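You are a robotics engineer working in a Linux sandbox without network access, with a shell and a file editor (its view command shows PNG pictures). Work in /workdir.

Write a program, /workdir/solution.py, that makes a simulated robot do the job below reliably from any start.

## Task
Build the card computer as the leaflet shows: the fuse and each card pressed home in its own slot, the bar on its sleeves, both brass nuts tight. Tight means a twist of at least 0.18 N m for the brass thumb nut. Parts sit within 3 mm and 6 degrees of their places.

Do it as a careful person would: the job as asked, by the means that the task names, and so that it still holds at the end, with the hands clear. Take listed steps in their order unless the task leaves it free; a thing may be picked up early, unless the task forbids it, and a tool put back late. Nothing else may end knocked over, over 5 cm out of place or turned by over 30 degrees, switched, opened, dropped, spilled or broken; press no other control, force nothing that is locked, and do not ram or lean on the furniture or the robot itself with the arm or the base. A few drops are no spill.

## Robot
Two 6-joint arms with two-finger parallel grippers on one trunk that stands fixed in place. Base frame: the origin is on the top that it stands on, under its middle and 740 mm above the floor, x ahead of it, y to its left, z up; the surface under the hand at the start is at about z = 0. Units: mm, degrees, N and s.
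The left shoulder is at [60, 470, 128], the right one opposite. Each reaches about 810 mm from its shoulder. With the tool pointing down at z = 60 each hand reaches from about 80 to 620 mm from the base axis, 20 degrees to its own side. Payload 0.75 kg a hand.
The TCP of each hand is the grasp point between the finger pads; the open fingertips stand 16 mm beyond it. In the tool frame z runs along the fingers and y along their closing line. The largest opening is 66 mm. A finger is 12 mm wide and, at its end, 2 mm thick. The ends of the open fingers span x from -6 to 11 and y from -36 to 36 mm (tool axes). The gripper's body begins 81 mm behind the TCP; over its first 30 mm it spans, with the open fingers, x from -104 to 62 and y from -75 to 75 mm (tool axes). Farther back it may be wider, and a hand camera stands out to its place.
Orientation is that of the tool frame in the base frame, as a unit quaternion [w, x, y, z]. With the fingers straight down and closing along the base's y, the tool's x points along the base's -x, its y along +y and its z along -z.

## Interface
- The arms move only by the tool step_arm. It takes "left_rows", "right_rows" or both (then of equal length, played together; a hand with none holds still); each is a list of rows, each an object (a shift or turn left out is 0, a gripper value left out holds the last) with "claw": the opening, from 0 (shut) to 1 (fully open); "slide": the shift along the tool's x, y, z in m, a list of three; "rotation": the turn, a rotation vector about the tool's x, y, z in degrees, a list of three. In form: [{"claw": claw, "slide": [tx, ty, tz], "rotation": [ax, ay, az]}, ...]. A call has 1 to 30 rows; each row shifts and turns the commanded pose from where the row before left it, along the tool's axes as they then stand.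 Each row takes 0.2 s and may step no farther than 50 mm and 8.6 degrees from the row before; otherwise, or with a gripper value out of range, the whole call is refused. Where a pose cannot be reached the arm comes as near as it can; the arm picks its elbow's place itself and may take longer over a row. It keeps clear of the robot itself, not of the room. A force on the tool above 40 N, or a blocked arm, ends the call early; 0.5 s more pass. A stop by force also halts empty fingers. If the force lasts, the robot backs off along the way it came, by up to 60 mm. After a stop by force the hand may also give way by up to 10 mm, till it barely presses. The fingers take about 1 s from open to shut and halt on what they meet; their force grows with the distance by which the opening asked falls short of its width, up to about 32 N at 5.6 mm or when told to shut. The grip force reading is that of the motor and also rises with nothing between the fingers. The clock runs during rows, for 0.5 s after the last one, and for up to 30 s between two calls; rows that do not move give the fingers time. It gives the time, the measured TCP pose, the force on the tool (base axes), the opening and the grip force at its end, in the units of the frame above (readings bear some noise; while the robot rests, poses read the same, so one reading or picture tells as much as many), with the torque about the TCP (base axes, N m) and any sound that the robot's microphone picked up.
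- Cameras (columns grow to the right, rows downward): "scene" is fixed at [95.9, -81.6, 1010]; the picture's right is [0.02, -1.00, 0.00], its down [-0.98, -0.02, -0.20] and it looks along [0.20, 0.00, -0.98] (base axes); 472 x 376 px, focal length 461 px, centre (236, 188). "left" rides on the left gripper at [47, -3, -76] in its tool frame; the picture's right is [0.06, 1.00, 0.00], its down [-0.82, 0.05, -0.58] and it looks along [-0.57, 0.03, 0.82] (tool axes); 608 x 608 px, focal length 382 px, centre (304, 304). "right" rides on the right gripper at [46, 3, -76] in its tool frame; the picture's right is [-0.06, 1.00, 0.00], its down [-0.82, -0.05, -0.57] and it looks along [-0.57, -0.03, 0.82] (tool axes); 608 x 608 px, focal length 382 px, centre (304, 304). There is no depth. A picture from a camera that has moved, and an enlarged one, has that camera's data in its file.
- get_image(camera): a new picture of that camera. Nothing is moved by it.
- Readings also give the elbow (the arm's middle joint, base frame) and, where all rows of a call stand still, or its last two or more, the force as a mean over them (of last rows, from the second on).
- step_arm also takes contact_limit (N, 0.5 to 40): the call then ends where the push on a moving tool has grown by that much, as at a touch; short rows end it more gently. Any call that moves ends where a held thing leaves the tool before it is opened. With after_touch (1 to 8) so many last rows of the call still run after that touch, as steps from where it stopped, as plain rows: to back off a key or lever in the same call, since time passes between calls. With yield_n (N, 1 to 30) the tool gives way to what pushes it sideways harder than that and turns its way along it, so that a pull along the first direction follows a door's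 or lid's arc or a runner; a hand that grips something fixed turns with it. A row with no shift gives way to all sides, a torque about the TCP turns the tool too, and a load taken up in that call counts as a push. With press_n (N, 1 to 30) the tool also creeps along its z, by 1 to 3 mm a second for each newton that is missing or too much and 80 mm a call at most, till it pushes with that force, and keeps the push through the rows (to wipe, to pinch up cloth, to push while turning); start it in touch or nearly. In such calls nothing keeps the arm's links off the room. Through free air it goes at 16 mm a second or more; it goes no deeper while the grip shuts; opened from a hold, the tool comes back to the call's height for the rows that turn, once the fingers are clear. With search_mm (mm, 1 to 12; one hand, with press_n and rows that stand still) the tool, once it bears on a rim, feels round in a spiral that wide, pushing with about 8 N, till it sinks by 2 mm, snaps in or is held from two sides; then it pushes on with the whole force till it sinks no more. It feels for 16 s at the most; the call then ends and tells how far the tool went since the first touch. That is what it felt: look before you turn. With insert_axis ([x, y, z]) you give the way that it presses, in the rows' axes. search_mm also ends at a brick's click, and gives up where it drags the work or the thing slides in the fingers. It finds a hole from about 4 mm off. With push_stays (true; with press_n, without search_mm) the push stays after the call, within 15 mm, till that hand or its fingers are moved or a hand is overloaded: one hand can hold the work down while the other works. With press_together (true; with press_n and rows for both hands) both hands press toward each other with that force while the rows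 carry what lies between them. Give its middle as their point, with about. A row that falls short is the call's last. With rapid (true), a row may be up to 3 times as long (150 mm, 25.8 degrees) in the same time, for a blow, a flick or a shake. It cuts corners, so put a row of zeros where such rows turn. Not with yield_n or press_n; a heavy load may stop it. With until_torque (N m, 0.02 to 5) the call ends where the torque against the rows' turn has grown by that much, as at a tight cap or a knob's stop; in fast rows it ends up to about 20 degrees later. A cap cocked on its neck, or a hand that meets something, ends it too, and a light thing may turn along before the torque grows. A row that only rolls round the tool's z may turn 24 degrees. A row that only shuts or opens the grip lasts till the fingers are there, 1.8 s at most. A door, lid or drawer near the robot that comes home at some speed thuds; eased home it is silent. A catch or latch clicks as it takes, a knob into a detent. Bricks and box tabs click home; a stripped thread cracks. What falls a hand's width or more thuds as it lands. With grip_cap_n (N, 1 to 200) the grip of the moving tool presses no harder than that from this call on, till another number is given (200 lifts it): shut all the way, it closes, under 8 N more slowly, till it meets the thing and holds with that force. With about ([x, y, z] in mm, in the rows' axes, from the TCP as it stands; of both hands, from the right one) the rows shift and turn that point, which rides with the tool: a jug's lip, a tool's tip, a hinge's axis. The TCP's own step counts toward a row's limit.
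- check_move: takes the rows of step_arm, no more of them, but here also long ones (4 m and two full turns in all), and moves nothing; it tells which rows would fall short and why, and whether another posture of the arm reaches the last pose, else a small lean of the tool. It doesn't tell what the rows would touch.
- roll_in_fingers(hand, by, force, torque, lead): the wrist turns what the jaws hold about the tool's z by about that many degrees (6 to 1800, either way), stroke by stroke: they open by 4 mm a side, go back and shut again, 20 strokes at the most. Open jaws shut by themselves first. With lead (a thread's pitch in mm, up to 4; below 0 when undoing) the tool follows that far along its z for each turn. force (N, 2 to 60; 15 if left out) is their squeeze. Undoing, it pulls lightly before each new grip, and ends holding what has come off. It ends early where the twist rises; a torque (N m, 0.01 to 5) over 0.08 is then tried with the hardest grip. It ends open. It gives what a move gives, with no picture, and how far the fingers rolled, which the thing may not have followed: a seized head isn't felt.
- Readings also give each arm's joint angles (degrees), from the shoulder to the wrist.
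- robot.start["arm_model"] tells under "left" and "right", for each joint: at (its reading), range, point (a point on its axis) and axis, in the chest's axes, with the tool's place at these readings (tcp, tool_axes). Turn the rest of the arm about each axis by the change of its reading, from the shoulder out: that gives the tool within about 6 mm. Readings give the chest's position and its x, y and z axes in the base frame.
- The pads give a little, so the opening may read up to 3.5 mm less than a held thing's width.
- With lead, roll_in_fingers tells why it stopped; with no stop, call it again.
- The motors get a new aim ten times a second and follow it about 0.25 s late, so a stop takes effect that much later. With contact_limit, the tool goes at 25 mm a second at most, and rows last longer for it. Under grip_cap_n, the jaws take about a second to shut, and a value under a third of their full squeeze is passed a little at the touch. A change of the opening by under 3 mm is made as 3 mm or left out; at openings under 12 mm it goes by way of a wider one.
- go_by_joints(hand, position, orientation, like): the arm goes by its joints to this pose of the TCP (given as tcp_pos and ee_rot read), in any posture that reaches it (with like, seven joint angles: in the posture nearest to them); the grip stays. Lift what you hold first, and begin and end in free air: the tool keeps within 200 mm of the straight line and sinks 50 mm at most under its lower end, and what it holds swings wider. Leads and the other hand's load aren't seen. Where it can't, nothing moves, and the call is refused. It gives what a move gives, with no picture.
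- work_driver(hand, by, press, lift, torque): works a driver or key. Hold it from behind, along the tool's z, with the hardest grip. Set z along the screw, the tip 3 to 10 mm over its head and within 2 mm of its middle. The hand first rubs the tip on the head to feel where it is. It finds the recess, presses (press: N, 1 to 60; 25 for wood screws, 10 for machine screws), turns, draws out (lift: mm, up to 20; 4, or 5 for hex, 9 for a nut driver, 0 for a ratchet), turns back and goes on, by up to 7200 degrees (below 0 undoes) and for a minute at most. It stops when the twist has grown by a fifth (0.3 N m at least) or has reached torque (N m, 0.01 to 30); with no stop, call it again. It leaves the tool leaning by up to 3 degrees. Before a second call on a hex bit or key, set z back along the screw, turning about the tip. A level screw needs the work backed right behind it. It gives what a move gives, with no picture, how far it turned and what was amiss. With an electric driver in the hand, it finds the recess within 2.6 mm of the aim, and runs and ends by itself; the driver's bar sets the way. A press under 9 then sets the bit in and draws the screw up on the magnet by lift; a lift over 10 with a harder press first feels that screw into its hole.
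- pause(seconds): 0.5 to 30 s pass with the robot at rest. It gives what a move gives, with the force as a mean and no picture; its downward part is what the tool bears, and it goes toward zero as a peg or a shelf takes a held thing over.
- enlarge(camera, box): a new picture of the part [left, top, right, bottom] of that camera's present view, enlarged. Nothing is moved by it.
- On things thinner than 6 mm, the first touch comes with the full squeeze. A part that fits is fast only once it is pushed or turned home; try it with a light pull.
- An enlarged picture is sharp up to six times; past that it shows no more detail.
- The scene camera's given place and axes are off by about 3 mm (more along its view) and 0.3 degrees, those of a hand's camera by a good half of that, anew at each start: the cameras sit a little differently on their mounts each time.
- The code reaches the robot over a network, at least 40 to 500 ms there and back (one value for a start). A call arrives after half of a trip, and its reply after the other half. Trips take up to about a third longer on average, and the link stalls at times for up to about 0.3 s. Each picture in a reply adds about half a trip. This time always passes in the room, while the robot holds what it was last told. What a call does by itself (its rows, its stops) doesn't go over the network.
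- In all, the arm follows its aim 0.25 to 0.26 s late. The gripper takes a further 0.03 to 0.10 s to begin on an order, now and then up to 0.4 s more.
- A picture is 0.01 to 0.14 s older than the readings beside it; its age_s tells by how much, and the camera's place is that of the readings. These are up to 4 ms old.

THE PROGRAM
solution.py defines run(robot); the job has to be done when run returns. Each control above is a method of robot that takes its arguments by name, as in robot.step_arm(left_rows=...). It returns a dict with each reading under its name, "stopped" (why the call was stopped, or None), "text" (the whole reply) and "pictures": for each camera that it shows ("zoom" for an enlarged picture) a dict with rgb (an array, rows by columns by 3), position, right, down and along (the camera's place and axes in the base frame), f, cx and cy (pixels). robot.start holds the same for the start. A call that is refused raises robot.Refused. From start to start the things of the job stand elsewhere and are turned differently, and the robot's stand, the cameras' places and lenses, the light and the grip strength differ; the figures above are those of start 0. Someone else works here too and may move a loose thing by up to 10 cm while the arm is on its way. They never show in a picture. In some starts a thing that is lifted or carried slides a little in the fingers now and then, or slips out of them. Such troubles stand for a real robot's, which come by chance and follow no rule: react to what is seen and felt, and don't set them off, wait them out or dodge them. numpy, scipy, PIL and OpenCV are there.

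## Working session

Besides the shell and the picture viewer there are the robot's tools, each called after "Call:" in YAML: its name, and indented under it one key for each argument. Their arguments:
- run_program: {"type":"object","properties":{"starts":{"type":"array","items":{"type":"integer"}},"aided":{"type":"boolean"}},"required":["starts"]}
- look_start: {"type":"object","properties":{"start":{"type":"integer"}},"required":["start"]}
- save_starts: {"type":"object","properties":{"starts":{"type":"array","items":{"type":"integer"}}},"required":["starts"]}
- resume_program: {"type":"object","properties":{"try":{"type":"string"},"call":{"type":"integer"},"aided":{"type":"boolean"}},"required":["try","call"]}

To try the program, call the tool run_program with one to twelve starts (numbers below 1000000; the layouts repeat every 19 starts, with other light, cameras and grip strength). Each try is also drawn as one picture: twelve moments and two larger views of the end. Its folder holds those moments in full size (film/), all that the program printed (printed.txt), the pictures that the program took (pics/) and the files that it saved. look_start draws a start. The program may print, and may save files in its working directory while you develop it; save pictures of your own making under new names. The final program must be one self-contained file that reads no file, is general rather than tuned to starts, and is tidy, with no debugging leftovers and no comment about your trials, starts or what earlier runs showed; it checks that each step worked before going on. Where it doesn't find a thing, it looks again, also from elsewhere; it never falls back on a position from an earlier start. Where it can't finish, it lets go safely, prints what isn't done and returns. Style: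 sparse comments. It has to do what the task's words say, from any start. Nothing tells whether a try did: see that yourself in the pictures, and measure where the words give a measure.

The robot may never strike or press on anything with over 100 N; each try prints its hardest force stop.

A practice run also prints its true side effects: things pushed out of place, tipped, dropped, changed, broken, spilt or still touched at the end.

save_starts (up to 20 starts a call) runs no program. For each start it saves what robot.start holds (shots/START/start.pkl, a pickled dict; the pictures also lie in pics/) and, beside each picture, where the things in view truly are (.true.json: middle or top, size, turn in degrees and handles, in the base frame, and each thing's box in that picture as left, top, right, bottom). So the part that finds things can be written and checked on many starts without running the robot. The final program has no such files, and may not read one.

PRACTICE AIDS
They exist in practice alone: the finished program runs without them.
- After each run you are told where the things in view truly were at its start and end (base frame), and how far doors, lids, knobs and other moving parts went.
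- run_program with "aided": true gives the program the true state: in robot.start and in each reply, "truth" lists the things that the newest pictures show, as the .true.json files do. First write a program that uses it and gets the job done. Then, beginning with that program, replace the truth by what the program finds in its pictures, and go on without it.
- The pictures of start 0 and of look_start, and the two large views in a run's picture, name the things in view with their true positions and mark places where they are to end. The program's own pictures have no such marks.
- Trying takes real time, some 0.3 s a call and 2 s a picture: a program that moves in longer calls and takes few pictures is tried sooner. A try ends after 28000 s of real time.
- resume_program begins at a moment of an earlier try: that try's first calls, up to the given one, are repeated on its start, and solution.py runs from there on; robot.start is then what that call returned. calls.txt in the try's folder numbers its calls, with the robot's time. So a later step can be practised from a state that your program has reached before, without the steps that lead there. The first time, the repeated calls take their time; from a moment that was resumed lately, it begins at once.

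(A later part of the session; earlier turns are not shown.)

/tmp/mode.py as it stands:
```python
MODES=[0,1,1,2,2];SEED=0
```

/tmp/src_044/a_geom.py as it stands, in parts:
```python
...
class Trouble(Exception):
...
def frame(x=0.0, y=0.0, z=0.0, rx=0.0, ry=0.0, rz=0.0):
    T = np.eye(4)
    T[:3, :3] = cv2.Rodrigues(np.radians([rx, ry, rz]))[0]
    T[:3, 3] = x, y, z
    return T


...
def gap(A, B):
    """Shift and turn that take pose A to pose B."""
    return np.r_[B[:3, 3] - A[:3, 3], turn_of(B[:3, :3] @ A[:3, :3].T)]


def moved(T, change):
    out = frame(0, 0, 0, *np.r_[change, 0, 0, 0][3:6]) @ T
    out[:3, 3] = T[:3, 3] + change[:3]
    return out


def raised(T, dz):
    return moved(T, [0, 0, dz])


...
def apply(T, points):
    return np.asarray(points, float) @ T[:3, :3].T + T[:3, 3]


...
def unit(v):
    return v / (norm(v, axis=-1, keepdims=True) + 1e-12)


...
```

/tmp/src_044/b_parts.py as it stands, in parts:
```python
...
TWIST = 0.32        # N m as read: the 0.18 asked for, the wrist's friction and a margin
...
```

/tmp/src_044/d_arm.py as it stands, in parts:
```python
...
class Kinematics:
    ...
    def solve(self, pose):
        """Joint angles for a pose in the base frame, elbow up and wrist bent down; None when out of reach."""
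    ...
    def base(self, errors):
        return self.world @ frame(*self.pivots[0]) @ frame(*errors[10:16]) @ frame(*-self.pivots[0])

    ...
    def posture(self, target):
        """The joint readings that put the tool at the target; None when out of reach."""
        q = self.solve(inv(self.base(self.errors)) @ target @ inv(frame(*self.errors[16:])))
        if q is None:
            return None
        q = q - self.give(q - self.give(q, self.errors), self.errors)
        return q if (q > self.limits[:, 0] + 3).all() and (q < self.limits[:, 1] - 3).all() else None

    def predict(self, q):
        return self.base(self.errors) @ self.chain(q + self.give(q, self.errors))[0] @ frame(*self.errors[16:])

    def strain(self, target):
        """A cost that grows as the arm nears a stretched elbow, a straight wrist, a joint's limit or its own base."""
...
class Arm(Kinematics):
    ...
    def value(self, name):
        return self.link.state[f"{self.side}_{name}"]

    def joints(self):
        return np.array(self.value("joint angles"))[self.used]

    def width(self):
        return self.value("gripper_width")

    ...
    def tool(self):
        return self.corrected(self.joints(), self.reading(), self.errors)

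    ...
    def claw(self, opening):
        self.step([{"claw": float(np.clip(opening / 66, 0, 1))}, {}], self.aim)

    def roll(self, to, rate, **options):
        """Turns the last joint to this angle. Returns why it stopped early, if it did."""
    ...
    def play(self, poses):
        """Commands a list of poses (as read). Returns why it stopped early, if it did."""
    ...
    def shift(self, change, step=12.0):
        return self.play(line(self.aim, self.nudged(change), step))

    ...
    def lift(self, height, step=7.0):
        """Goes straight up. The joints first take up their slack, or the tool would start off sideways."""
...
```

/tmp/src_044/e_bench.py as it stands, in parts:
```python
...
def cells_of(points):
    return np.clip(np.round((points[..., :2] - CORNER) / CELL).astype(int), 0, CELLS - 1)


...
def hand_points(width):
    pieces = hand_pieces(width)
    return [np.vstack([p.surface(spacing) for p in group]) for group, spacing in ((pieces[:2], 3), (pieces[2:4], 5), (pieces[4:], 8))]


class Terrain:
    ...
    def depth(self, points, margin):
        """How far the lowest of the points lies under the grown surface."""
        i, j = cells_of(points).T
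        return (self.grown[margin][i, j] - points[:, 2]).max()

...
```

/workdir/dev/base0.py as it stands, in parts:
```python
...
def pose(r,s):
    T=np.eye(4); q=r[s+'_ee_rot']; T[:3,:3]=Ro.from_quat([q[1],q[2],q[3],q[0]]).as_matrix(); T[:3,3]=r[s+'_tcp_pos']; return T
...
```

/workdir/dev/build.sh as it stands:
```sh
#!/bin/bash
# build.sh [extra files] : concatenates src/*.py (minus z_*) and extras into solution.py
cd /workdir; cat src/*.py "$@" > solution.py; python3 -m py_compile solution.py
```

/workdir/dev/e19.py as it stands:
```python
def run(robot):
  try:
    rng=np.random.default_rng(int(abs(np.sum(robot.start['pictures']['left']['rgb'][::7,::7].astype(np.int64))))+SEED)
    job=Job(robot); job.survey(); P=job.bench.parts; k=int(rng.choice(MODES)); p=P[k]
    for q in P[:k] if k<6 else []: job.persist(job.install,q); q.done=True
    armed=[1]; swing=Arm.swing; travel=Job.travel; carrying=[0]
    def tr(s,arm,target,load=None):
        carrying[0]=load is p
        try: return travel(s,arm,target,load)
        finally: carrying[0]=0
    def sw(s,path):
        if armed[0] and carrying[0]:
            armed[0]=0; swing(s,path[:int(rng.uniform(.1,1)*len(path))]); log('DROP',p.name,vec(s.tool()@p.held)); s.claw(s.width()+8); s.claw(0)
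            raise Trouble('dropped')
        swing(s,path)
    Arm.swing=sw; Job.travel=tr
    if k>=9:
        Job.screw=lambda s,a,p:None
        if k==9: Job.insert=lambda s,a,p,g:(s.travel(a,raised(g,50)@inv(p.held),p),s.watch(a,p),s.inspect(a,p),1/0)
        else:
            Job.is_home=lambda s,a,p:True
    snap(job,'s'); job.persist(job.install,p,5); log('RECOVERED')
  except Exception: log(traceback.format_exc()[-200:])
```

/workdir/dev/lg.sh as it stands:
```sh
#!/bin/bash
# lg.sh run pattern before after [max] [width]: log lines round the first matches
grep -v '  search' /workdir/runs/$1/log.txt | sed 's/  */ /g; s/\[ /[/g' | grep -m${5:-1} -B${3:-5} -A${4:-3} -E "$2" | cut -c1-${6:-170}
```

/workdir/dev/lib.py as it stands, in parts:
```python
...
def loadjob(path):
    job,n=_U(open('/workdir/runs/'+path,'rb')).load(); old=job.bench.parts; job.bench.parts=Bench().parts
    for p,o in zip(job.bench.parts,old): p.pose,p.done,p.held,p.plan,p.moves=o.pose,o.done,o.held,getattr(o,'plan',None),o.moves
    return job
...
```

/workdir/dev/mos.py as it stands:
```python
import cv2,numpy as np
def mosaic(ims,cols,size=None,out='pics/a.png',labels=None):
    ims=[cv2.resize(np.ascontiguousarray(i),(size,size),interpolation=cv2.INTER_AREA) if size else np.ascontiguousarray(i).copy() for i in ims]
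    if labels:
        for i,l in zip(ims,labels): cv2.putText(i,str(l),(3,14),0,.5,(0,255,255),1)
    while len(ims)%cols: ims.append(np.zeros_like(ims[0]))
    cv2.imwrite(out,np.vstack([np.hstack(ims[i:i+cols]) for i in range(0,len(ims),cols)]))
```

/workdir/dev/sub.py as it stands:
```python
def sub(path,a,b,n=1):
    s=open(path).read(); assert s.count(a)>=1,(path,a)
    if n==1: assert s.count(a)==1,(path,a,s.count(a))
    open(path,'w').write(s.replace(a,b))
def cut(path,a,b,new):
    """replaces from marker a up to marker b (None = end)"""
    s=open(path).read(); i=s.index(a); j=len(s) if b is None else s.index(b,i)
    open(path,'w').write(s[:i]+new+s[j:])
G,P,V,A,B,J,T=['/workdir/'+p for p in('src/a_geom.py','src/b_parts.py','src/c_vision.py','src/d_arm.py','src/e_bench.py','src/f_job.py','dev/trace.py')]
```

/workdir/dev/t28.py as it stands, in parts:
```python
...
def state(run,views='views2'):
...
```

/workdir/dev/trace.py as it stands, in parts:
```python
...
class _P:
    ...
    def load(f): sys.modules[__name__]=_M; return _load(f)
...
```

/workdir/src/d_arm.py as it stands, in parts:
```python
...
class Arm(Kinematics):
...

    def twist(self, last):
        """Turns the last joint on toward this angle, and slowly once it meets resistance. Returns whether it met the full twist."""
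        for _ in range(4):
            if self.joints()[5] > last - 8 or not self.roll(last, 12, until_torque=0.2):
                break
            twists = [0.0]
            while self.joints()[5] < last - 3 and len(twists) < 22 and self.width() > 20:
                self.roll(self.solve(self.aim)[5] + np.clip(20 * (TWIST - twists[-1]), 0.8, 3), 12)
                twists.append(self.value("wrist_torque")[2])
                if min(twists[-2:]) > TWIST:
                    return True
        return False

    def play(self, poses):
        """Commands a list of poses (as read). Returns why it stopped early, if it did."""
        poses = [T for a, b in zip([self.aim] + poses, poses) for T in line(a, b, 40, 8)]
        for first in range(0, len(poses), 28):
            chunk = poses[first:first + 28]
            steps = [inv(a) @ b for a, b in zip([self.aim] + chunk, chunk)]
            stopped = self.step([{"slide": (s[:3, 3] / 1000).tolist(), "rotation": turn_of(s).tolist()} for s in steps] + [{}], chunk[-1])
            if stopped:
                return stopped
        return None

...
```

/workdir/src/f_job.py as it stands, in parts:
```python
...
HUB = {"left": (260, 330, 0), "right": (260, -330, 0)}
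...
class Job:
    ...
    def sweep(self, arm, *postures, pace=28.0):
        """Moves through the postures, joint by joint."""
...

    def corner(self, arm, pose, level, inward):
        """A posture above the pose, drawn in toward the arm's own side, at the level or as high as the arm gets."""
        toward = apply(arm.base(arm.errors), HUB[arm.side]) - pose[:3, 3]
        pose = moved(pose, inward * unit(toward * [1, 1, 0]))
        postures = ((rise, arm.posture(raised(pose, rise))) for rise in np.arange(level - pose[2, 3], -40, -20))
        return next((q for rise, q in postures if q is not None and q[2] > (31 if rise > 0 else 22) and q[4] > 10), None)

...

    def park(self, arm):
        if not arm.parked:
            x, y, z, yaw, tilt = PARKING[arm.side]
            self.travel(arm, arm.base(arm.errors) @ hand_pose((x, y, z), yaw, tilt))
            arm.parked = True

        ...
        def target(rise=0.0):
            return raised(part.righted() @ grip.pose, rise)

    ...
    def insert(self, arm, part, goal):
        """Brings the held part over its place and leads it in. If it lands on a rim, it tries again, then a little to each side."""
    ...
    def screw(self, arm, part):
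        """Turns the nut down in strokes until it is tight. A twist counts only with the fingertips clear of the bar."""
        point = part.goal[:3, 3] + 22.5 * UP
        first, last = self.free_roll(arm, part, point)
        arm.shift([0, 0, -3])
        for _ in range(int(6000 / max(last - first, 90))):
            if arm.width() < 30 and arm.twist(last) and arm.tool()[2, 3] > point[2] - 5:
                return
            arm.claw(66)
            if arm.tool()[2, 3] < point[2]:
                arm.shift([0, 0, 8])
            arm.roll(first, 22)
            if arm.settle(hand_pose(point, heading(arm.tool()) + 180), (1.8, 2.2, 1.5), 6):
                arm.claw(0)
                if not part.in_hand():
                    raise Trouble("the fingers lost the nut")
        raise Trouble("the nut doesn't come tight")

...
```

```bash
cd /workdir; dev/lg.sh 044_start79 "no clear way" 24 22 1 170 | grep -vE "lift|claw|locate"; echo; dev/lg.sh 044_start79 "stopped on its way" 5 1 1 250; echo; dev/lg.sh 044_start82 "no clear way" 12 3 1 170| grep -vE "lift|claw|locate"; echo; dev/lg.sh 044_start82 "not where" 6 8 1 170; echo;  dev/lg.sh 044_start85 "out of reach" 5 7 2 170
```

```text
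[502 931s] confirm True 0.98 moved [0.4 -0.3 -0.8 -0.2 1. -0.3] at [127.5 325.8 3.9 38.3 83.5 -38.9]
[505 938s] settle True 3 [-1.1 0.1 -1.6 0.2 -0. -0.1]
[506 938s] confirm True 0.98 moved [0. -0.2 0.2 0. -0.2 0.1] at [127.5 325.6 4.1 38.2 83.4 -38.7]
[513 949s] lower 6 [0.4 -0.3 0.2 -0. -0.1 -0.2] left -0.2 F 38/2 34/2 30/2 22/2 20/2 16/2 [1.9 -0.9]
[518 956s] SET DOWN fuse [-187.9 168. 4.4 -119.3 15.7 119.3]
[522 968s] inspect f013 0.97 133 1 held moved [0.4 0. 0.1 -0.2 0.4 0. ] at [-184.8 166.4 34.4 -120.9 16.4 118.5]
[524 973s] settle True 2 [0.4 -0.3 -0.4 0. -0.2 0.1]
[530 981s] lower 6 [-0.8 2.4 -4.6 0.3 0.3 -0.2] left 4.5 F 26/3 22/1 17/4 16/17 16/14 16/8 [0.1 -0.1]
[535 989s] FETCH fuse
[535 989s] plan fuse 3.43 right True pick [90.4 52.3 50. -23.3 85.6 -69.7] lean 25 put [93.9 22.3 125. -72. 71.6 146.5] lean 65 
[541 1011s] travel miss [-0.2 0.9 -9.4]
[542 1011s] confirm True 0.84 moved [-0.1 -1.6 1.5 1.9 3.8 0.1] at [-188. 166.5 5.9 -114.4 14.1 122.8]
[544 1017s] settle True 2 [0.8 1.2 0.9 0.2 -0.1 -0.1]
[545 1017s] confirm True 1.00 moved [0.2 -0.1 -0.1 -0.3 -1.1 0.1] at [-187.8 166.4 5.9 -115.7 14.1 121.8]
[557 1034s] lower 11 [0.5 0.2 0. -0. 0.1 0.1] left -0.0 F 44/-1 43/1 40/2 37/1 32/0 28/1 27/1 22/3 19/1 19/1 18/2 [0. 2.2]
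[562 1041s] INSERT fuse
[562 1041s] TROUBLE in travel no clear way for the right arm
[562 1041s] LET GO fuse True
[563 1044s] SET DOWN fuse [-187.9 168. 4.4 -119.3 15.7 119.3]
[565 1047s] inspect f014 1.00 94 1 held moved [-0.1 -0.1 0.6 0. 1. 0.1] at [-186.4 165.3 36. -120.6 15.4 117.8]
[567 1052s] settle True 2 [-0.4 -0. -1.5 -0.1 -0.1 -0. ]
[572 1059s] lower 5 [-2.2 -1.3 -6.9 -0.5 0.6 0.2] left 6.7 F 25/0 22/1 17/8 17/12 17/7 [-1.1 8.9]
[582 1075s] SURVEY
[613 1137s] found fus[-196 172 5] sle[100 259 46] sle[113 213 46] bar[-75 -131 18] nut[22 -239 9] nut[87 -246 8]
[613 1137s] FETCH fuse
[613 1137s] plan fuse 15.62 right True pick [94.1 57.2 45.2 -36.4 91.8 114.7] lean 39 put [89.5 15.5 124.4 -61.3 60.8 -46.5] lean 50 
[616 1155s] travel miss [0.5 1.9 -11.2]
[617 1155s] confirm True 0.84 moved [0.7 -0.5 -0.3 -1.3 -1.1 -0.3] at [-185. 169.2 4.2 -119.9 16.3 118.1]
[618 1156s] TEXT right hand out of reach, approached as far as the arm can: row 1 (row 1: the arm would meet the robot's body; short by 9.0 mm and 1.0 degrees)
[618 1156s] TROUBLE in settle the right arm was stopped on its way (out of reach)
[618 1156s] LET GO fuse False
[623 1164s] SURVEY
[655 1234s] hunt fuse 7s kept (array([-196., 173., 6.]), 87)
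[655 1234s] found fus[-196 173 6] sle[101 259 46] sle[114 216 46] bar[-76 -130 18] nut[22 -239 8] nut[87 -246 8]
[655 1234s] FETCH fuse

[613 1137s] FETCH fuse
[613 1137s] plan fuse 15.62 right True pick [94.1 57.2 45.2 -36.4 91.8 114.7] lean 39 put [89.5 15.5 124.4 -61.3 60.8 -46.5] lean 50 
[616 1155s] travel miss [0.5 1.9 -11.2]
[617 1155s] confirm True 0.84 moved [0.7 -0.5 -0.3 -1.3 -1.1 -0.3] at [-185. 169.2 4.2 -119.9 16.3 118.1]
[618 1156s] TEXT right hand out of reach, approached as far as the arm can: row 1 (row 1: the arm would meet the robot's body; short by 9.0 mm and 1.0 degrees)
[618 1156s] TROUBLE in settle the right arm was stopped on its way (out of reach)
[618 1156s] LET GO fuse False

[494 917s] FETCH fuse
[494 917s] plan fuse 6.63 right False pick [83.2 48.1 56. 3.5 75. 153.8] lean 8 put [77.9 -6.1 143.3 -8. 53.8 -10.7] lean 10 [-229.1 -197.7 4.4 -58.1 75.7 58.1]
[499 945s] travel miss [-2.7 -3.3 -10.5]
[500 945s] confirm True 0.93 moved [-0.3 0.6 1.2 5.6 -3.9 0.3] at [-232.3 192.7 4.8 66.5 70.6 -68.5]
[502 950s] settle True 2 [0.7 0.4 -2.7 -0.1 -0.2 0.3]
[503 950s] confirm True 0.90 moved [-0.3 0.1 -0.1 1.9 -3.3 0.3] at [-232.6 192.8 4.7 69.2 69.5 -64.9]
[504 954s] settle True 1 [0.3 -1.3 -2.9 -0.2 0.1 0.1]
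[513 967s] lower 8 [-0. 0.3 -0.3 -0.1 0.1 0. ] left 0.3 F 40/1 38/-2 36/1 32/2 27/2 23/2 20/2 17/8 [-0.1 -0.2]
[518 974s] SET DOWN fuse [-229.1 -197.7 4.4 -58.1 75.7 58.1]
[518 974s] TROUBLE in travel no clear way for the right arm
[518 974s] LET GO fuse True
[519 977s] SET DOWN fuse [-220.9 162.1 4.4 23.5 87.8 -23.5]

[866 1641s] plan nut 3.46 right True pick [46.9 -6.2 142. -5.1 45.1 1.3] lean 0 put [45.3 42.4 46.5 -4.9 92. -0.6] lean 0 
[871 1657s] locate right False [0. 0. -0. -0. -0. -0.]
[871 1657s] confirm True 0.95 moved [0.8 -0.5 -1. -0.3 0.2 -0. ] at [-115.6 -209.8 -1.6 -0.3 0.2 -0. ]
[873 1662s] settle True 2 [-0.6 -0. -0.6 -0.1 0.1 0. ]
[874 1662s] locate right False [0. 0. 0. 0. -0. 0.]
[874 1662s] confirm False 0.01 moved [0. 0. 0. 0. 0. 0.] at [-115.6 -209.8 -1.6 -0.3 0.2 -0. ]
[874 1662s] TROUBLE in fetch the nut is not where it was
[874 1662s] LET GO nut False
[879 1671s] lift 4 [0.2 0.5 30.7 0.3 0.5 1. ]
[879 1671s] SURVEY
[881 1677s] travel miss [-9.4 -4.8 5.3]
[910 1738s] found nut[-153 -164 9] nut[-200 -35 8]
[910 1738s] FETCH nut
[910 1738s] plan nut 3.56 right True pick [78. 12.3 117.6 -5.1 51.1 17.5] lean 0 put [45.3 42.4 46.5 -4.9 92. -0.6] lean 0 
[914 1752s] confirm True 0.83 moved [-0.3 0.4 0.7 0.4 -0.2 0. ] at [-199.8 -34.2 0.2 0.5 -0.4 0. ]

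[510 820s] lift 5 [0.6 0.8 31.3 -1.1 0.8 0. ]
[511 821s] pressed True
[511 821s] SNAP i6
[511 821s] FETCH fuse
[511 821s] plan fuse None
[511 821s] TROUBLE in fetch the fuse is out of reach
[511 821s] LET GO fuse False
[516 842s] lift 4 [0.4 0.7 33.9 0.5 -0.5 -0.1]
[521 849s] lift 4 [-0.4 -0.1 31.4 0.1 0.4 -0.6]
[521 849s] SURVEY
[553 909s] found fus[61 -88 5] sle[84 226 45] sle[82 274 46] bar[-15 -131 18] nut[-62 -221 9] nut[-260 -109 8]
[553 909s] FETCH fuse
[553 909s] plan fuse None
[553 909s] TROUBLE in fetch the fuse is out of reach
[553 909s] LET GO fuse False
[553 909s] SURVEY
[582 980s] hunt fuse 7s kept (array([60., -89., 5.]), 85)
[582 980s] found fus[60 -89 5] sle[83 227 46] sle[81 273 46] bar[-30 -133 18] nut[-62 -221 9] nut[-260 -109 9]
[582 980s] FETCH fuse
[582 980s] plan fuse 4.70 right False pick [31.8 21. 106.5 26.7 46.2 85.1] lean 21 put [9.1 -6. 145.4 25.2 50. 53.4] lean 20 [-94.4 -280.3 4.4 -23.5 87.8 23.5]
[586 1011s] confirm True 0.90 moved [0. -0.1 0.6 -0.8 -4.3 0.2] at [50.4 -92.5 4.9 -16.4 80.3 15.6]
```

```bash
cd /workdir/dev; cat > t29.py <<'E'
import sys; sys.path.insert(0,'/workdir/dev')
from lib import *
def show(run,q0,q1,pose):
    job=loadjob(f'{run}/job_i6.pkl'); arm=job.arms[0]; p=job.bench.parts[6]
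    start=raised(arm.predict(np.array(q0)),15); target=raised(arm.predict(np.array(q1)),42); held=inv(arm.predict(np.array(q0)))@pose
    terrain=job.bench.terrain(p); points=np.vstack(hand_points(29)+[apply(held,p.surface)])
    print('trunk',arm.base(arm.errors)[:3,3],'start',start[:3,3],'target',target[:3,3])
    for rise,inward in [(0,0),(60,0),(140,0),(240,0),(60,60),(140,60),(60,130),(140,130)]:
        level=max(start[2,3],target[2,3])+rise
        route=[job.corner(arm,T,level,by) for T,by in ((start,0),(start,inward),(target,inward),(target,0))]+[arm.posture(target)]
        if any(q is None for q in route): print(rise,inward,[q is None for q in route]); continue
        path=[arm.predict(q) for a,b in zip(route,route[1:]) for q in np.linspace(a,b,int(norm((b-a)/[2,2,2,4,4,6]))+1)]
        d=[terrain.depth(apply(T,points),10) for T in path]; k=int(np.argmax(d)); P=apply(path[k],points); i,j=cells_of(P).T; w=(terrain.grown[10][i,j]-P[:,2]).argmax()
        print(rise,inward,round(max(d)),k,len(d),path[k][:3,3],P[w])
show('044_start79',[90.4,52.3,50,-23.3,85.6,-69.7],[93.9,22.3,125,-72,71.6,146.5],frame(-187.8,166.4,5.9,-115.7,14.1,121.8))
show('044_start82',[83.2,48.1,56,3.5,75,153.8],[77.9,-6.1,143.3,-8,53.8,-10.7],frame(-232.6,192.8,4.7,69.2,69.5,-64.9))
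E
OMP_NUM_THREADS=1 python3 t29.py
```

```text
trunk [-342.66   97.59   -1.08] start [-205.49  172.64   31.55] target [-123.48  -42.21   86.62]
0 0 775 20 62 [-169.39  110.25   85.58] [-295.17   99.95  125.15]
60 0 721 23 70 [-168.1   108.66  141.38] [-295.03   94.63  179.12]
140 0 695 15 73 [-181.9   131.79  161.56] [-303.16  121.5   204.64]
240 0 677 8 74 [-192.9   152.41  161.5 ] [-300.25  115.56  222.99]
60 60 727 21 86 [-181.99  103.46  146.82] [-327.83  141.27  173.04]
140 60 660 7 90 [-191.66  129.83  205.72] [-339.9   144.9   240.13]
60 130 729 35 106 [-159.15   29.27  147.19] [-303.11   75.25  170.64]
140 130 686 11 108 [-186.15  127.35  179.5 ] [-334.38  142.45  213.91]
trunk [-332.45   94.79   -0.32] start [-229.55  182.52   32.37] target [-227.48 -186.68   59.11]
0 0 -41 60 63 [-227.57 -186.54   59.08] [-210.88 -182.25   38.86]
60 0 -41 71 72 [-227.57 -186.54   59.08] [-210.88 -182.25   38.86]
140 0 -41 77 78 [-227.57 -186.54   59.08] [-210.88 -182.25   38.86]
240 0 -41 81 82 [-227.57 -186.54   59.08] [-210.88 -182.25   38.86]
60 60 -41 82 83 [-227.57 -186.54   59.08] [-210.88 -182.25   38.86]
140 60 -41 86 87 [-227.57 -186.54   59.08] [-210.88 -182.25   38.86]
60 130 -2 38 96 [-141.67   -8.27  127.09] [-124.83   -6.56  111.64]
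140 130 -41 100 101 [-227.57 -186.54   59.08] [-210.88 -182.25   38.86]
```

```bash
cd /workdir/dev; cat > /tmp/ed2.py <<'E'
from sub import *
cut(J,'    def corner(self, arm, pose, level, inward):','    def park(self, arm):','''    def corner(self, arm, pose, level):
        """A posture above the pose, at the level or as high as the arm gets."""
        postures = ((rise, arm.posture(raised(pose, rise))) for rise in np.arange(level - pose[2, 3], -40, -20))
        return next((q for rise, q in postures if q is not None and q[2] > (31 if rise > 0 else 22) and q[4] > 10), None)

    def routes(self, arm, start, target):
        """Postures that lead up, across and down: straight or drawn in toward the arm's own side, and after these by detours."""
        hub, random = apply(arm.base(arm.errors), HUB[arm.side]), np.random.default_rng(0)
        inward = np.array([unit((hub - pose[:3, 3]) * [1, 1, 0]) for pose in (start, target)])
        ways = sorted(itertools.product(range(0, 260, 20), (0, 60, 130)), key=lambda way: way[0] + 2 * way[1])
        ways = [(rise, by * inward) for rise, by in ways]
        ways += [(rise, random.normal(0, [80, 80, 0, 0, 0, 35], (2, 6))) for rise in random.uniform(0, 180, 120)]
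        for rise, (first, second) in ways:
            level = max(start[2, 3], target[2, 3]) + rise
            route = [self.corner(arm, pose, level) for pose in (start, moved(start, first), moved(target, second), target)]
            if all(q is not None for q in route) and (len(first) == 3 or all(arm.strain(arm.predict(q)) < 8 for q in route[1:3])):
                yield route

    def route(self, arm, start, target, load):
        """The first of the routes that leaves room round the hand and its load, or else the least cramped one."""
        terrain, end, options = self.bench.terrain(load), arm.posture(target), [(12, None)]
        points = np.vstack(hand_points(round(arm.width())) + ([apply(load.held, load.surface)] if load else []))
        for count, route in enumerate([] if end is None else self.routes(arm, start, target)):
            route.append(end)
            path = [arm.predict(q) for a, b in zip(route, route[1:]) for q in np.linspace(a, b, int(norm((b - a) / [2, 2, 2, 4, 4, 6])) + 1)]
            aways = [min(norm(gap(T, pose)[[0, 1, 3, 4, 5]]) for pose in (start, target)) for T in path]
            margins = [4 if away < 20 else 10 if away < 55 else 20 for away in aways]
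            options.append((max(terrain.depth(apply(T, points), m) + m - 4 for T, m in zip(path, margins)), route))
            if min(depth for depth, _ in options) <= (0 if count < 38 else 11):
                break
        return min(options, key=lambda option: option[0])[1]

    def travel(self, arm, target, load=None):
        start = arm.tool()
        route = self.route(arm, start, target, load)
        if route is None:
            raise Trouble(f"no clear way for the {arm.side} arm")
        arm.parked, rise = False, arm.predict(route[0])[2, 3] - start[2, 3]
        if rise > 5 and arm.shift([0, 0, rise], 20):
            raise Trouble(f"the {arm.side} arm cannot rise")
        self.sweep(arm, *[b for a, b in zip(route[:-2], route[1:-1]) if norm(b - a) > 1 and norm(route[-1] - b) > 1], route[-1])

''')
cut(A,'    def twist(self, last):','    def play(self, poses):','''    def twist(self, last):
        """Turns the last joint on toward this angle, slowly once it meets resistance and till that is full or the pads slide.
        Returns the twist that it held."""
        for _ in range(4):
            if self.joints()[5] > last - 8 or not self.roll(last, 12, until_torque=0.2):
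                break
            twists = [0.0]
            while self.joints()[5] < last - 3 and len(twists) < 22 and self.width() > 20:
                self.roll(self.solve(self.aim)[5] + np.clip(20 * (TWIST - twists[-1]), 0.8, 3), 12)
                twists.append(self.value("wrist_torque")[2])
                if min(twists[-2:]) > TWIST:
                    return min(twists[-2:])
                if min(twists[-12:]) > 0.2:
                    return np.mean(twists[-8:])
            if twists[-1] > 0.15 or self.width() < 20:
                break
        return 0.0

''')
sub(J,'''        arm.shift([0, 0, -3])
        for _ in range(int(6000 / max(last - first, 90))):
            if arm.width() < 30 and arm.twist(last) and arm.tool()[2, 3] > point[2] - 5:
                return
            arm.claw(66)
            if arm.tool()[2, 3] < point[2]:
                arm.shift([0, 0, 8])
''','''        arm.shift([0, 0, -3])
        wanted = TWIST
        for _ in range(int(6000 / max(last - first, 90))):
            twist = arm.twist(last) if arm.width() < 30 else 0.0
            if twist > wanted and arm.tool()[2, 3] > point[2] - 5:
                return
            wanted = max(wanted - 0.02 * (twist > 0), TWIST - 0.07)
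            arm.claw(66)
            if norm(arm.tool()[:2, 3] - point[:2]) > 7:
                arm.lift(25)
            elif arm.tool()[2, 3] < point[2]:
                arm.shift([0, 0, 8])
''')
E
PYTHONPATH=. python3 /tmp/ed2.py
cat > t29.py <<'E'
import sys; sys.path.insert(0,'/workdir/dev')
from lib import *
def show(run,q0,q1,pose,up):
    job=loadjob(f'{run}/job_i6.pkl'); arm=job.arms[0]; p=job.bench.parts[6]; job.link.state['right_gripper_width']=29
    start=raised(arm.predict(np.array(q0)),15); target=raised(arm.predict(np.array(q1)),up); p.held=inv(arm.predict(np.array(q0)))@pose
    t=time.time(); r=job.route(arm,start,target,p); print(time.time()-t, len(list(job.routes(arm,start,target))))
    for q in r or []: print(q,arm.predict(q)[:3,3])
show('044_start79',[90.4,52.3,50,-23.3,85.6,-69.7],[93.9,22.3,125,-72,71.6,146.5],frame(-187.8,166.4,5.9,-115.7,14.1,121.8),42)
show('044_start82',[83.2,48.1,56,3.5,75,153.8],[77.9,-6.1,143.3,-8,53.8,-10.7],frame(-232.6,192.8,4.7,69.2,69.5,-64.9),25)
E
OMP_NUM_THREADS=1 python3 t29.py
```

```text
2.042268753051758 93
[ 90.37  49.55  36.19 -23.52 100.75 -76.46] [-205.73  172.43  115.59]
[ 81.71  52.87  33.74 -23.25 100.72 -74.44] [-124.53  160.65   95.6 ]
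[ 66.25  22.81  94.9  -62.92  86.54 120.  ] [ 45.24 -70.25 155.87]
[ 93.83   5.79 120.67 -66.65  78.85 126.27] [-123.34  -42.28  155.89]
[ 93.86  15.36 124.31 -69.72  74.07 138.93] [-123.32  -42.26   86.86]
0.396923303604126 98
[ 83.25  45.4   48.52   3.25  85.12 155.29] [-229.72  182.28   82.11]
[ 80.06  32.45  71.63   3.6   75.53 150.67] [-209.75  125.71   82.11]
[ 63.14 -15.69 136.8  -10.07  68.85 -25.29] [-171.29 -207.28   82.07]
[ 77.99 -15.78 136.97  -7.47  69.71 -11.6 ] [-227.58 -186.54   82.08]
[ 77.93 -10.32 141.19  -7.72  60.07 -11.11] [-227.57 -186.54   42.08]
```

```bash
cd /workdir/dev; OMP_NUM_THREADS=1 python3 t28.py 043 0 1 2 3 4 5 2>&1 | tail -5; for s in 0 1 2 3 4 5 7 9; do grep -E "DROP|hunt" ../runs/043_start$s/log.txt | head -3 | sed 's/  */ /g' | cut -c1-130; done
```

```text
[134 248s] DROP sound card [ 55. 86.3 109.5 -1.4 0.7 4.2]
[171 317s] hunt sound card 17s new (array([ 52., 133., 13.]), 88)
[171 317s] hunt fuse 9s kept None
[125 224s] DROP sound card [47.6 1.5 98. -0.9 0.3 -0.1]
[162 291s] hunt sound card 15s new (array([33., 40., 76.]), 80)
[191 369s] hunt sound card 30s new (array([33., 39., 77.]), 81)
[214 374s] DROP serial card [ 74.7 12.1 104.4 -1.4 0.9 -0.3]
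[251 442s] hunt serial card 21s new (array([ 75., -24., 65.]), 58)
[280 527s] hunt serial card 12s new (array([ 73., -24., 69.]), 57)
[56 117s] DROP video card [ 9.4 16. 103.4 -1.4 1. 0.1]
[93 186s] hunt video card 11s new (array([205., 94., 11.]), 138)
[122 262s] hunt video card 11s new (array([143., 221., 58.]), 79)
[206 333s] DROP serial card [80.2 2.5 97.4 -0.7 0.5 -0. ]
[243 394s] hunt serial card 32s new (array([80., -5., 90.]), 45)
[207 329s] DROP serial card [ 80.8 2.7 100.2 -0.6 0.1 0.2]
[245 395s] hunt serial card 24s new (array([85., 43., 63.]), 37)
[274 468s] hunt serial card 20s new (array([84., 42., 63.]), 37)
[212 336s] DROP serial card [-129.7 160.8 108.7 0.7 -0. 3. ]
[135 271s] DROP sound card [-61.8 138. 117.3 -1. -0.1 0.8]
[172 350s] hunt sound card 15s new (array([-93., 149., 63.]), 47)
```

View /tmp/m.jpg

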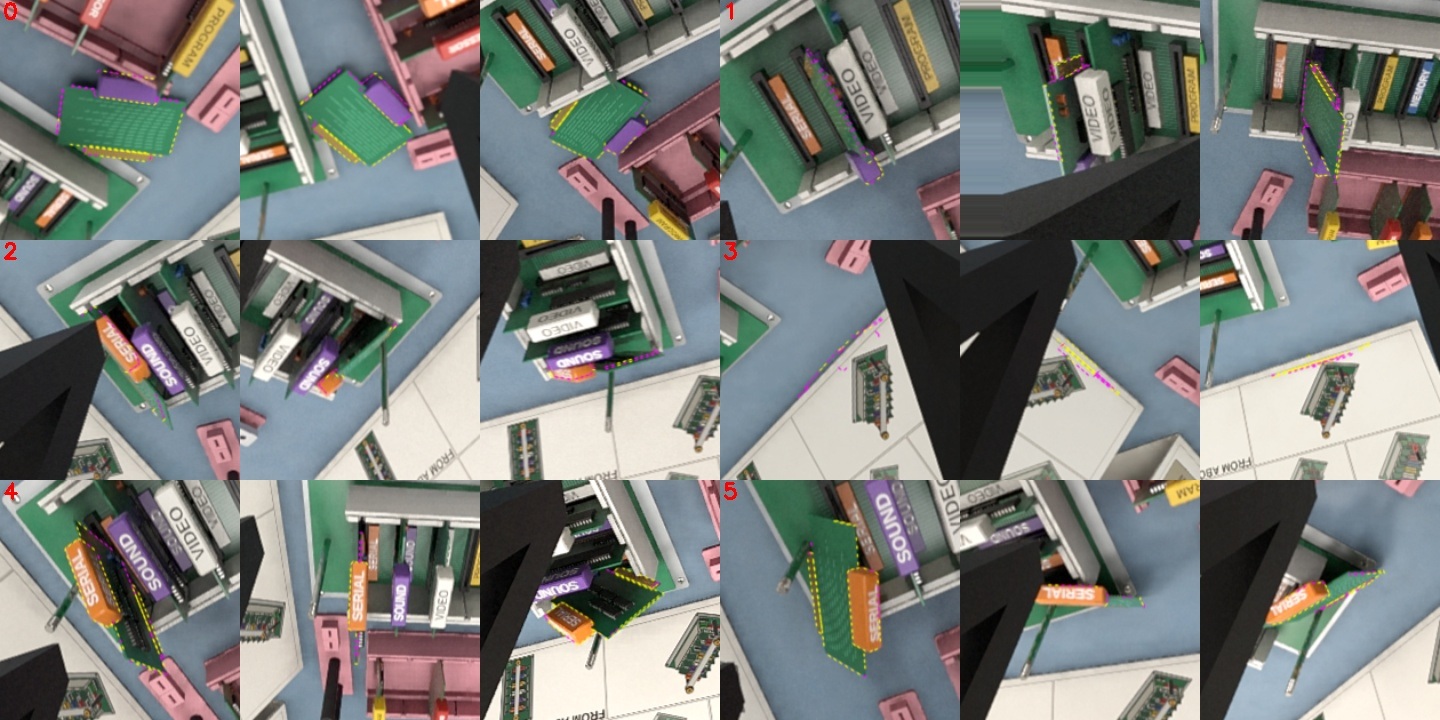

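```bash
cd /workdir; grep -l -E "slipped|leaves the tool|left the tool|thud" runs/0[2-4]*/log.txt | grep -v 04[013]_ | while read f; do echo "$f: $(grep -m2 -E 'slipped|leaves the tool|left the tool|thud' $f | cut -c1-150 | tr '\n' '|')"; done | tail -20; ls runs | cut -c1-3 | uniq -c | tail -22 | tr '\n' ' '; grep -h "held moved" runs/04[24]_*/log.txt runs/039_*/log.txt | sed 's/.*held moved \[//; s/\].*//' | awk '{a=($5<0?-$5:$5); b=sqrt($1*$1+$3*$3); n++; if(a>6) s++; if(b>5) t++} END{print n,s,t}'
```

```text
runs/027_start2/log.txt: [637 1109s]    STOP stopped in row 18 (right hand): the held thing left the tool; the commanded pose is now the measured one|[637 1109s] roll 299.90 q6 62.00 aim 61.60 [112.8  -0.5 130.9] F [1.4 2.1 0.5] Tz -0.07 0.00 stopped in row 18 (right hand): the held thing left the t|
runs/035_start1/log.txt: [1188 1910s]    TEXT heard: thud|
runs/035_start4/log.txt: [1107 1625s]    STOP stopped in row 5 (right hand): the held thing left the tool; the commanded pose is now the measured one|[1107 1625s] TROUBLE in settle the right arm was stopped on its way (stopped in row 5 (right hand): the held thing left the tool; the commanded pose i|
runs/039_start48/log.txt: [936 1705s]    STOP stopped in row 8 (right hand): the held thing left the tool; the commanded pose is now the measured one|[936 1705s]    TEXT heard: thud, thud|
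runs/039_start49/log.txt: [134 244s]    STOP stopped in row 8 (right hand): the held thing left the tool; the commanded pose is now the measured one|[134 244s] TROUBLE in settle the right arm was stopped on its way (stopped in row 8 (right hand): the held thing left the tool; the commanded pose is |
runs/042_start59/log.txt: [926 1512s]    TEXT heard: thud|
      1 023       1 024       1 025       1 026       1 027       1 028       1 029       1 030       1 031       1 032       1 033       1 034      12 035       1 036       1 037       6 038      12 039       1 040       1 041      11 042       8 043      12 044 955 13 10
```

```bash
cd /workdir; for r in 035_start1 035_start4 039_start48 039_start49 042_start59; do echo "== $r"; dev/lg.sh $r "left the tool|thud" 5 1 1 130 | grep -vE "locate|claw"; done; grep -H "held moved" runs/04[24]_*/log.txt runs/039_*/log.txt | sed 's/runs.//; s/.log.txt//; s/\[ */[/g; s/  */ /g' | awk -F'held moved \\[' '{split($2,v,/[] ]/); a=(v[5]<0?-v[5]:v[5]); b=sqrt(v[1]^2+v[3]^2); if(a>6||b>5) print substr($1,1,48), v[1],v[3],v[5]}'
```

```text
== 035_start1
[1175 1891s] SET DOWN sleeve [91.6 264.8 10.7 0.2 0.1 -0. ]
[1176 1894s] travel miss [3.7 2. 8.9]
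[1177 1894s] inspect f041 0.87 62 1 held moved [-0.1 0.1 -0.8 0.1 0.4 0.1] at [86.6 262.1 44.2 0.2 1.1 0.3]
[1178 1896s] settle True 1 [0.1 1.6 -3.6 -0.1 0.4 -0.1]
[1187 1908s] lower 9 [0.2 0.4 -24.4 0.2 0.2 -0. ] left 24.1 F 105/0 101/2 100/8 100/8 100/8 100/9 100/8 100/9 100/6
[1188 1910s] TEXT heard: thud
[1192 1916s] lift 4 [0.5 0.1 28.3 -1.7 0.2 0.2]
== 035_start4
[1079 1599s] settle True 2 [-0.2 -0.5 0.6 -0. 0. -0.1]
[1081 1599s] inspect f041 0.95 111 2 held moved [-0. -0. 0.1 -0. -0.2 -0.1] at [0.2 0.5 119.8 0.1 -0.2 0.2]
[1100 1619s] lower 19 [0.6 0.6 -14.3 1.1 -0.4 0.6] left 15.6 F 129/2 124/2 123/0 122/1 122/8 121/8 121/6 121/10 121/11 120/12 119/
[1104 1623s] lift 4 [-2.1 1.1 18.4 -1.2 1.1 0.8]
[1106 1623s] inspect f042 0.86 110 2 held moved [0.8 -0.1 -0.9 -1.2 -15.5 -0.5] at [-2.7 0.1 124.2 -0.9 -14. 0.2]
[1107 1625s] STOP stopped in row 5 (right hand): the held thing left the tool; the commanded pose is now the measured one
[1107 1625s] TROUBLE in settle the right arm was stopped on its way (stopped in row 5 (right hand): the held thing left the tool; 
== 039_start48
[925 1688s] confirm True 0.96 moved [0.2 -0.3 0.2 -0.6 -0.4 -0. ] at [-282.8 -71.8 -0.9 -0.9 -0.9 -0. ]
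[931 1697s] lower 5 [0.4 -0.5 -0.1 -0.2 0.1 0.2] left 0.1 F 39/3 33/2 28/3 22/2 18/3 [-0.1 1.7]
[935 1702s] lift 3 [0.5 -0. 13.1 -0.7 -0.2 -0. ]
[935 1702s] INSERT nut
[936 1705s] STOP stopped in row 8 (right hand): the held thing left the tool; the commanded pose is now the measured one
[936 1705s] TEXT heard: thud, thud
== 039_start49
[125 223s] lift 6 [0.3 0.5 43.1 -1.4 0.4 -0.2]
[125 223s] INSERT sound card
[129 238s] travel miss [-0.4 0. 16.4]
[129 238s] watch True [-101.5 148.8 182.6]
[132 238s] inspect f003 0.79 268 2 held moved [-0.5 -0.2 1.7 0.5 0.3 -0.5] at [47.1 -0.2 74. -0.3 -0.6 0.4]
[134 244s] STOP stopped in row 8 (right hand): the held thing left the tool; the commanded pose is now the measured one
[134 244s] TROUBLE in settle the right arm was stopped on its way (stopped in row 8 (right hand): the held thing left the tool; th
== 042_start59
[914 1495s] inspect f029 0.89 131 2 held moved [-0.3 -0.2 0.4 0.2 -0. -0. ] at [-111.3 -0.1 123.1 0.7 -0.2 -44.8]
[923 1506s] lower 9 [-0.6 -1.2 -10. -0.5 0.3 0.1] left 10.0 F 138/2 134/3 131/1 130/2 128/2 128/12 128/6 128/15 128/11 [1.4 2.4]
[923 1506s] SCREW
[923 1506s] free roll [np.float64(-160.0), np.float64(160.0)]
[925 1510s] roll 160>158.5 [-110.7 1.5 127.8] F [0.8 -2.5 8.4] T 0.05 22.40
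[926 1512s] TEXT heard: thud
[927 1516s] roll -160>-161.0 [-113.1 0.3 121.8] F [0.2 -0.8 1.7] T -0.01 65.60
042_start61:[57 108s] inspect f001 0.85 234 2  0. 6.4 0.6
042_start61:[373 575s] inspect f010 0.84 226 2  0.1 5.5 0.4
042_start61:[576 896s] inspect f016 0.61 132 2  -0. -4.1 -16.
042_start61:[581 902s] inspect f017 0.87 154 2  1.6 4. 15.2
042_start61:[599 920s] inspect f018 0.79 149 2  0. 1. 7.6
042_start62:[476 763s] inspect f011 0.87 214 2  2.1 4.9 -1.
042_start68:[311 504s] inspect f009 0.57 161 2  -1.6 -2.1 -15.
042_start68:[538 858s] inspect f016 0.75 144 2  -1.3 1.6 7.1
042_start73:[172 285s] inspect f003 0.66 237 2  -4. 3.6 -2.2
042_start73:[214 333s] inspect f006 0.81 227 2  -4.6 -2.7 -14.2
042_start73:[247 368s] inspect f008 0.84 251 2  -0.6 -5.9 -15.3
042_start75:[134 238s] inspect f003 0.82 252 2  -8.3 1.5 -0.2
044_start76:[543 900s] inspect f014 0.80 258 2  0.2 -1.6 8.6
044_start77:[176 303s] inspect f007 0.83 278 2  -4.5 -6. -14.3
044_start77:[515 870s] inspect f017 0.80 216 2  0. -2.1 -10.6
044_start80:[370 713s] inspect f009 0.85 233 2  0.3 5.7 0.7
044_start81:[499 971s] inspect f015 0.82 250 2  0.2 -2.6 -10.5
044_start84:[504 814s] inspect f015 0.85 242 2  1.7 -2.3 -13.4
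039_start51:[845 1543s] inspect f022 0.70 185 2  -2.6 4.6 0.4
039_start54:[560 1054s] inspect f014 0.70 67 2  0. 3.4 12.1
```

```bash
cd /workdir; echo "MODES=[6,7,10];SEED=1" > /tmp/mode.py; dev/build.sh dev/trace.py dev/e19.py /tmp/mode.py
```

```text
(no output)
```

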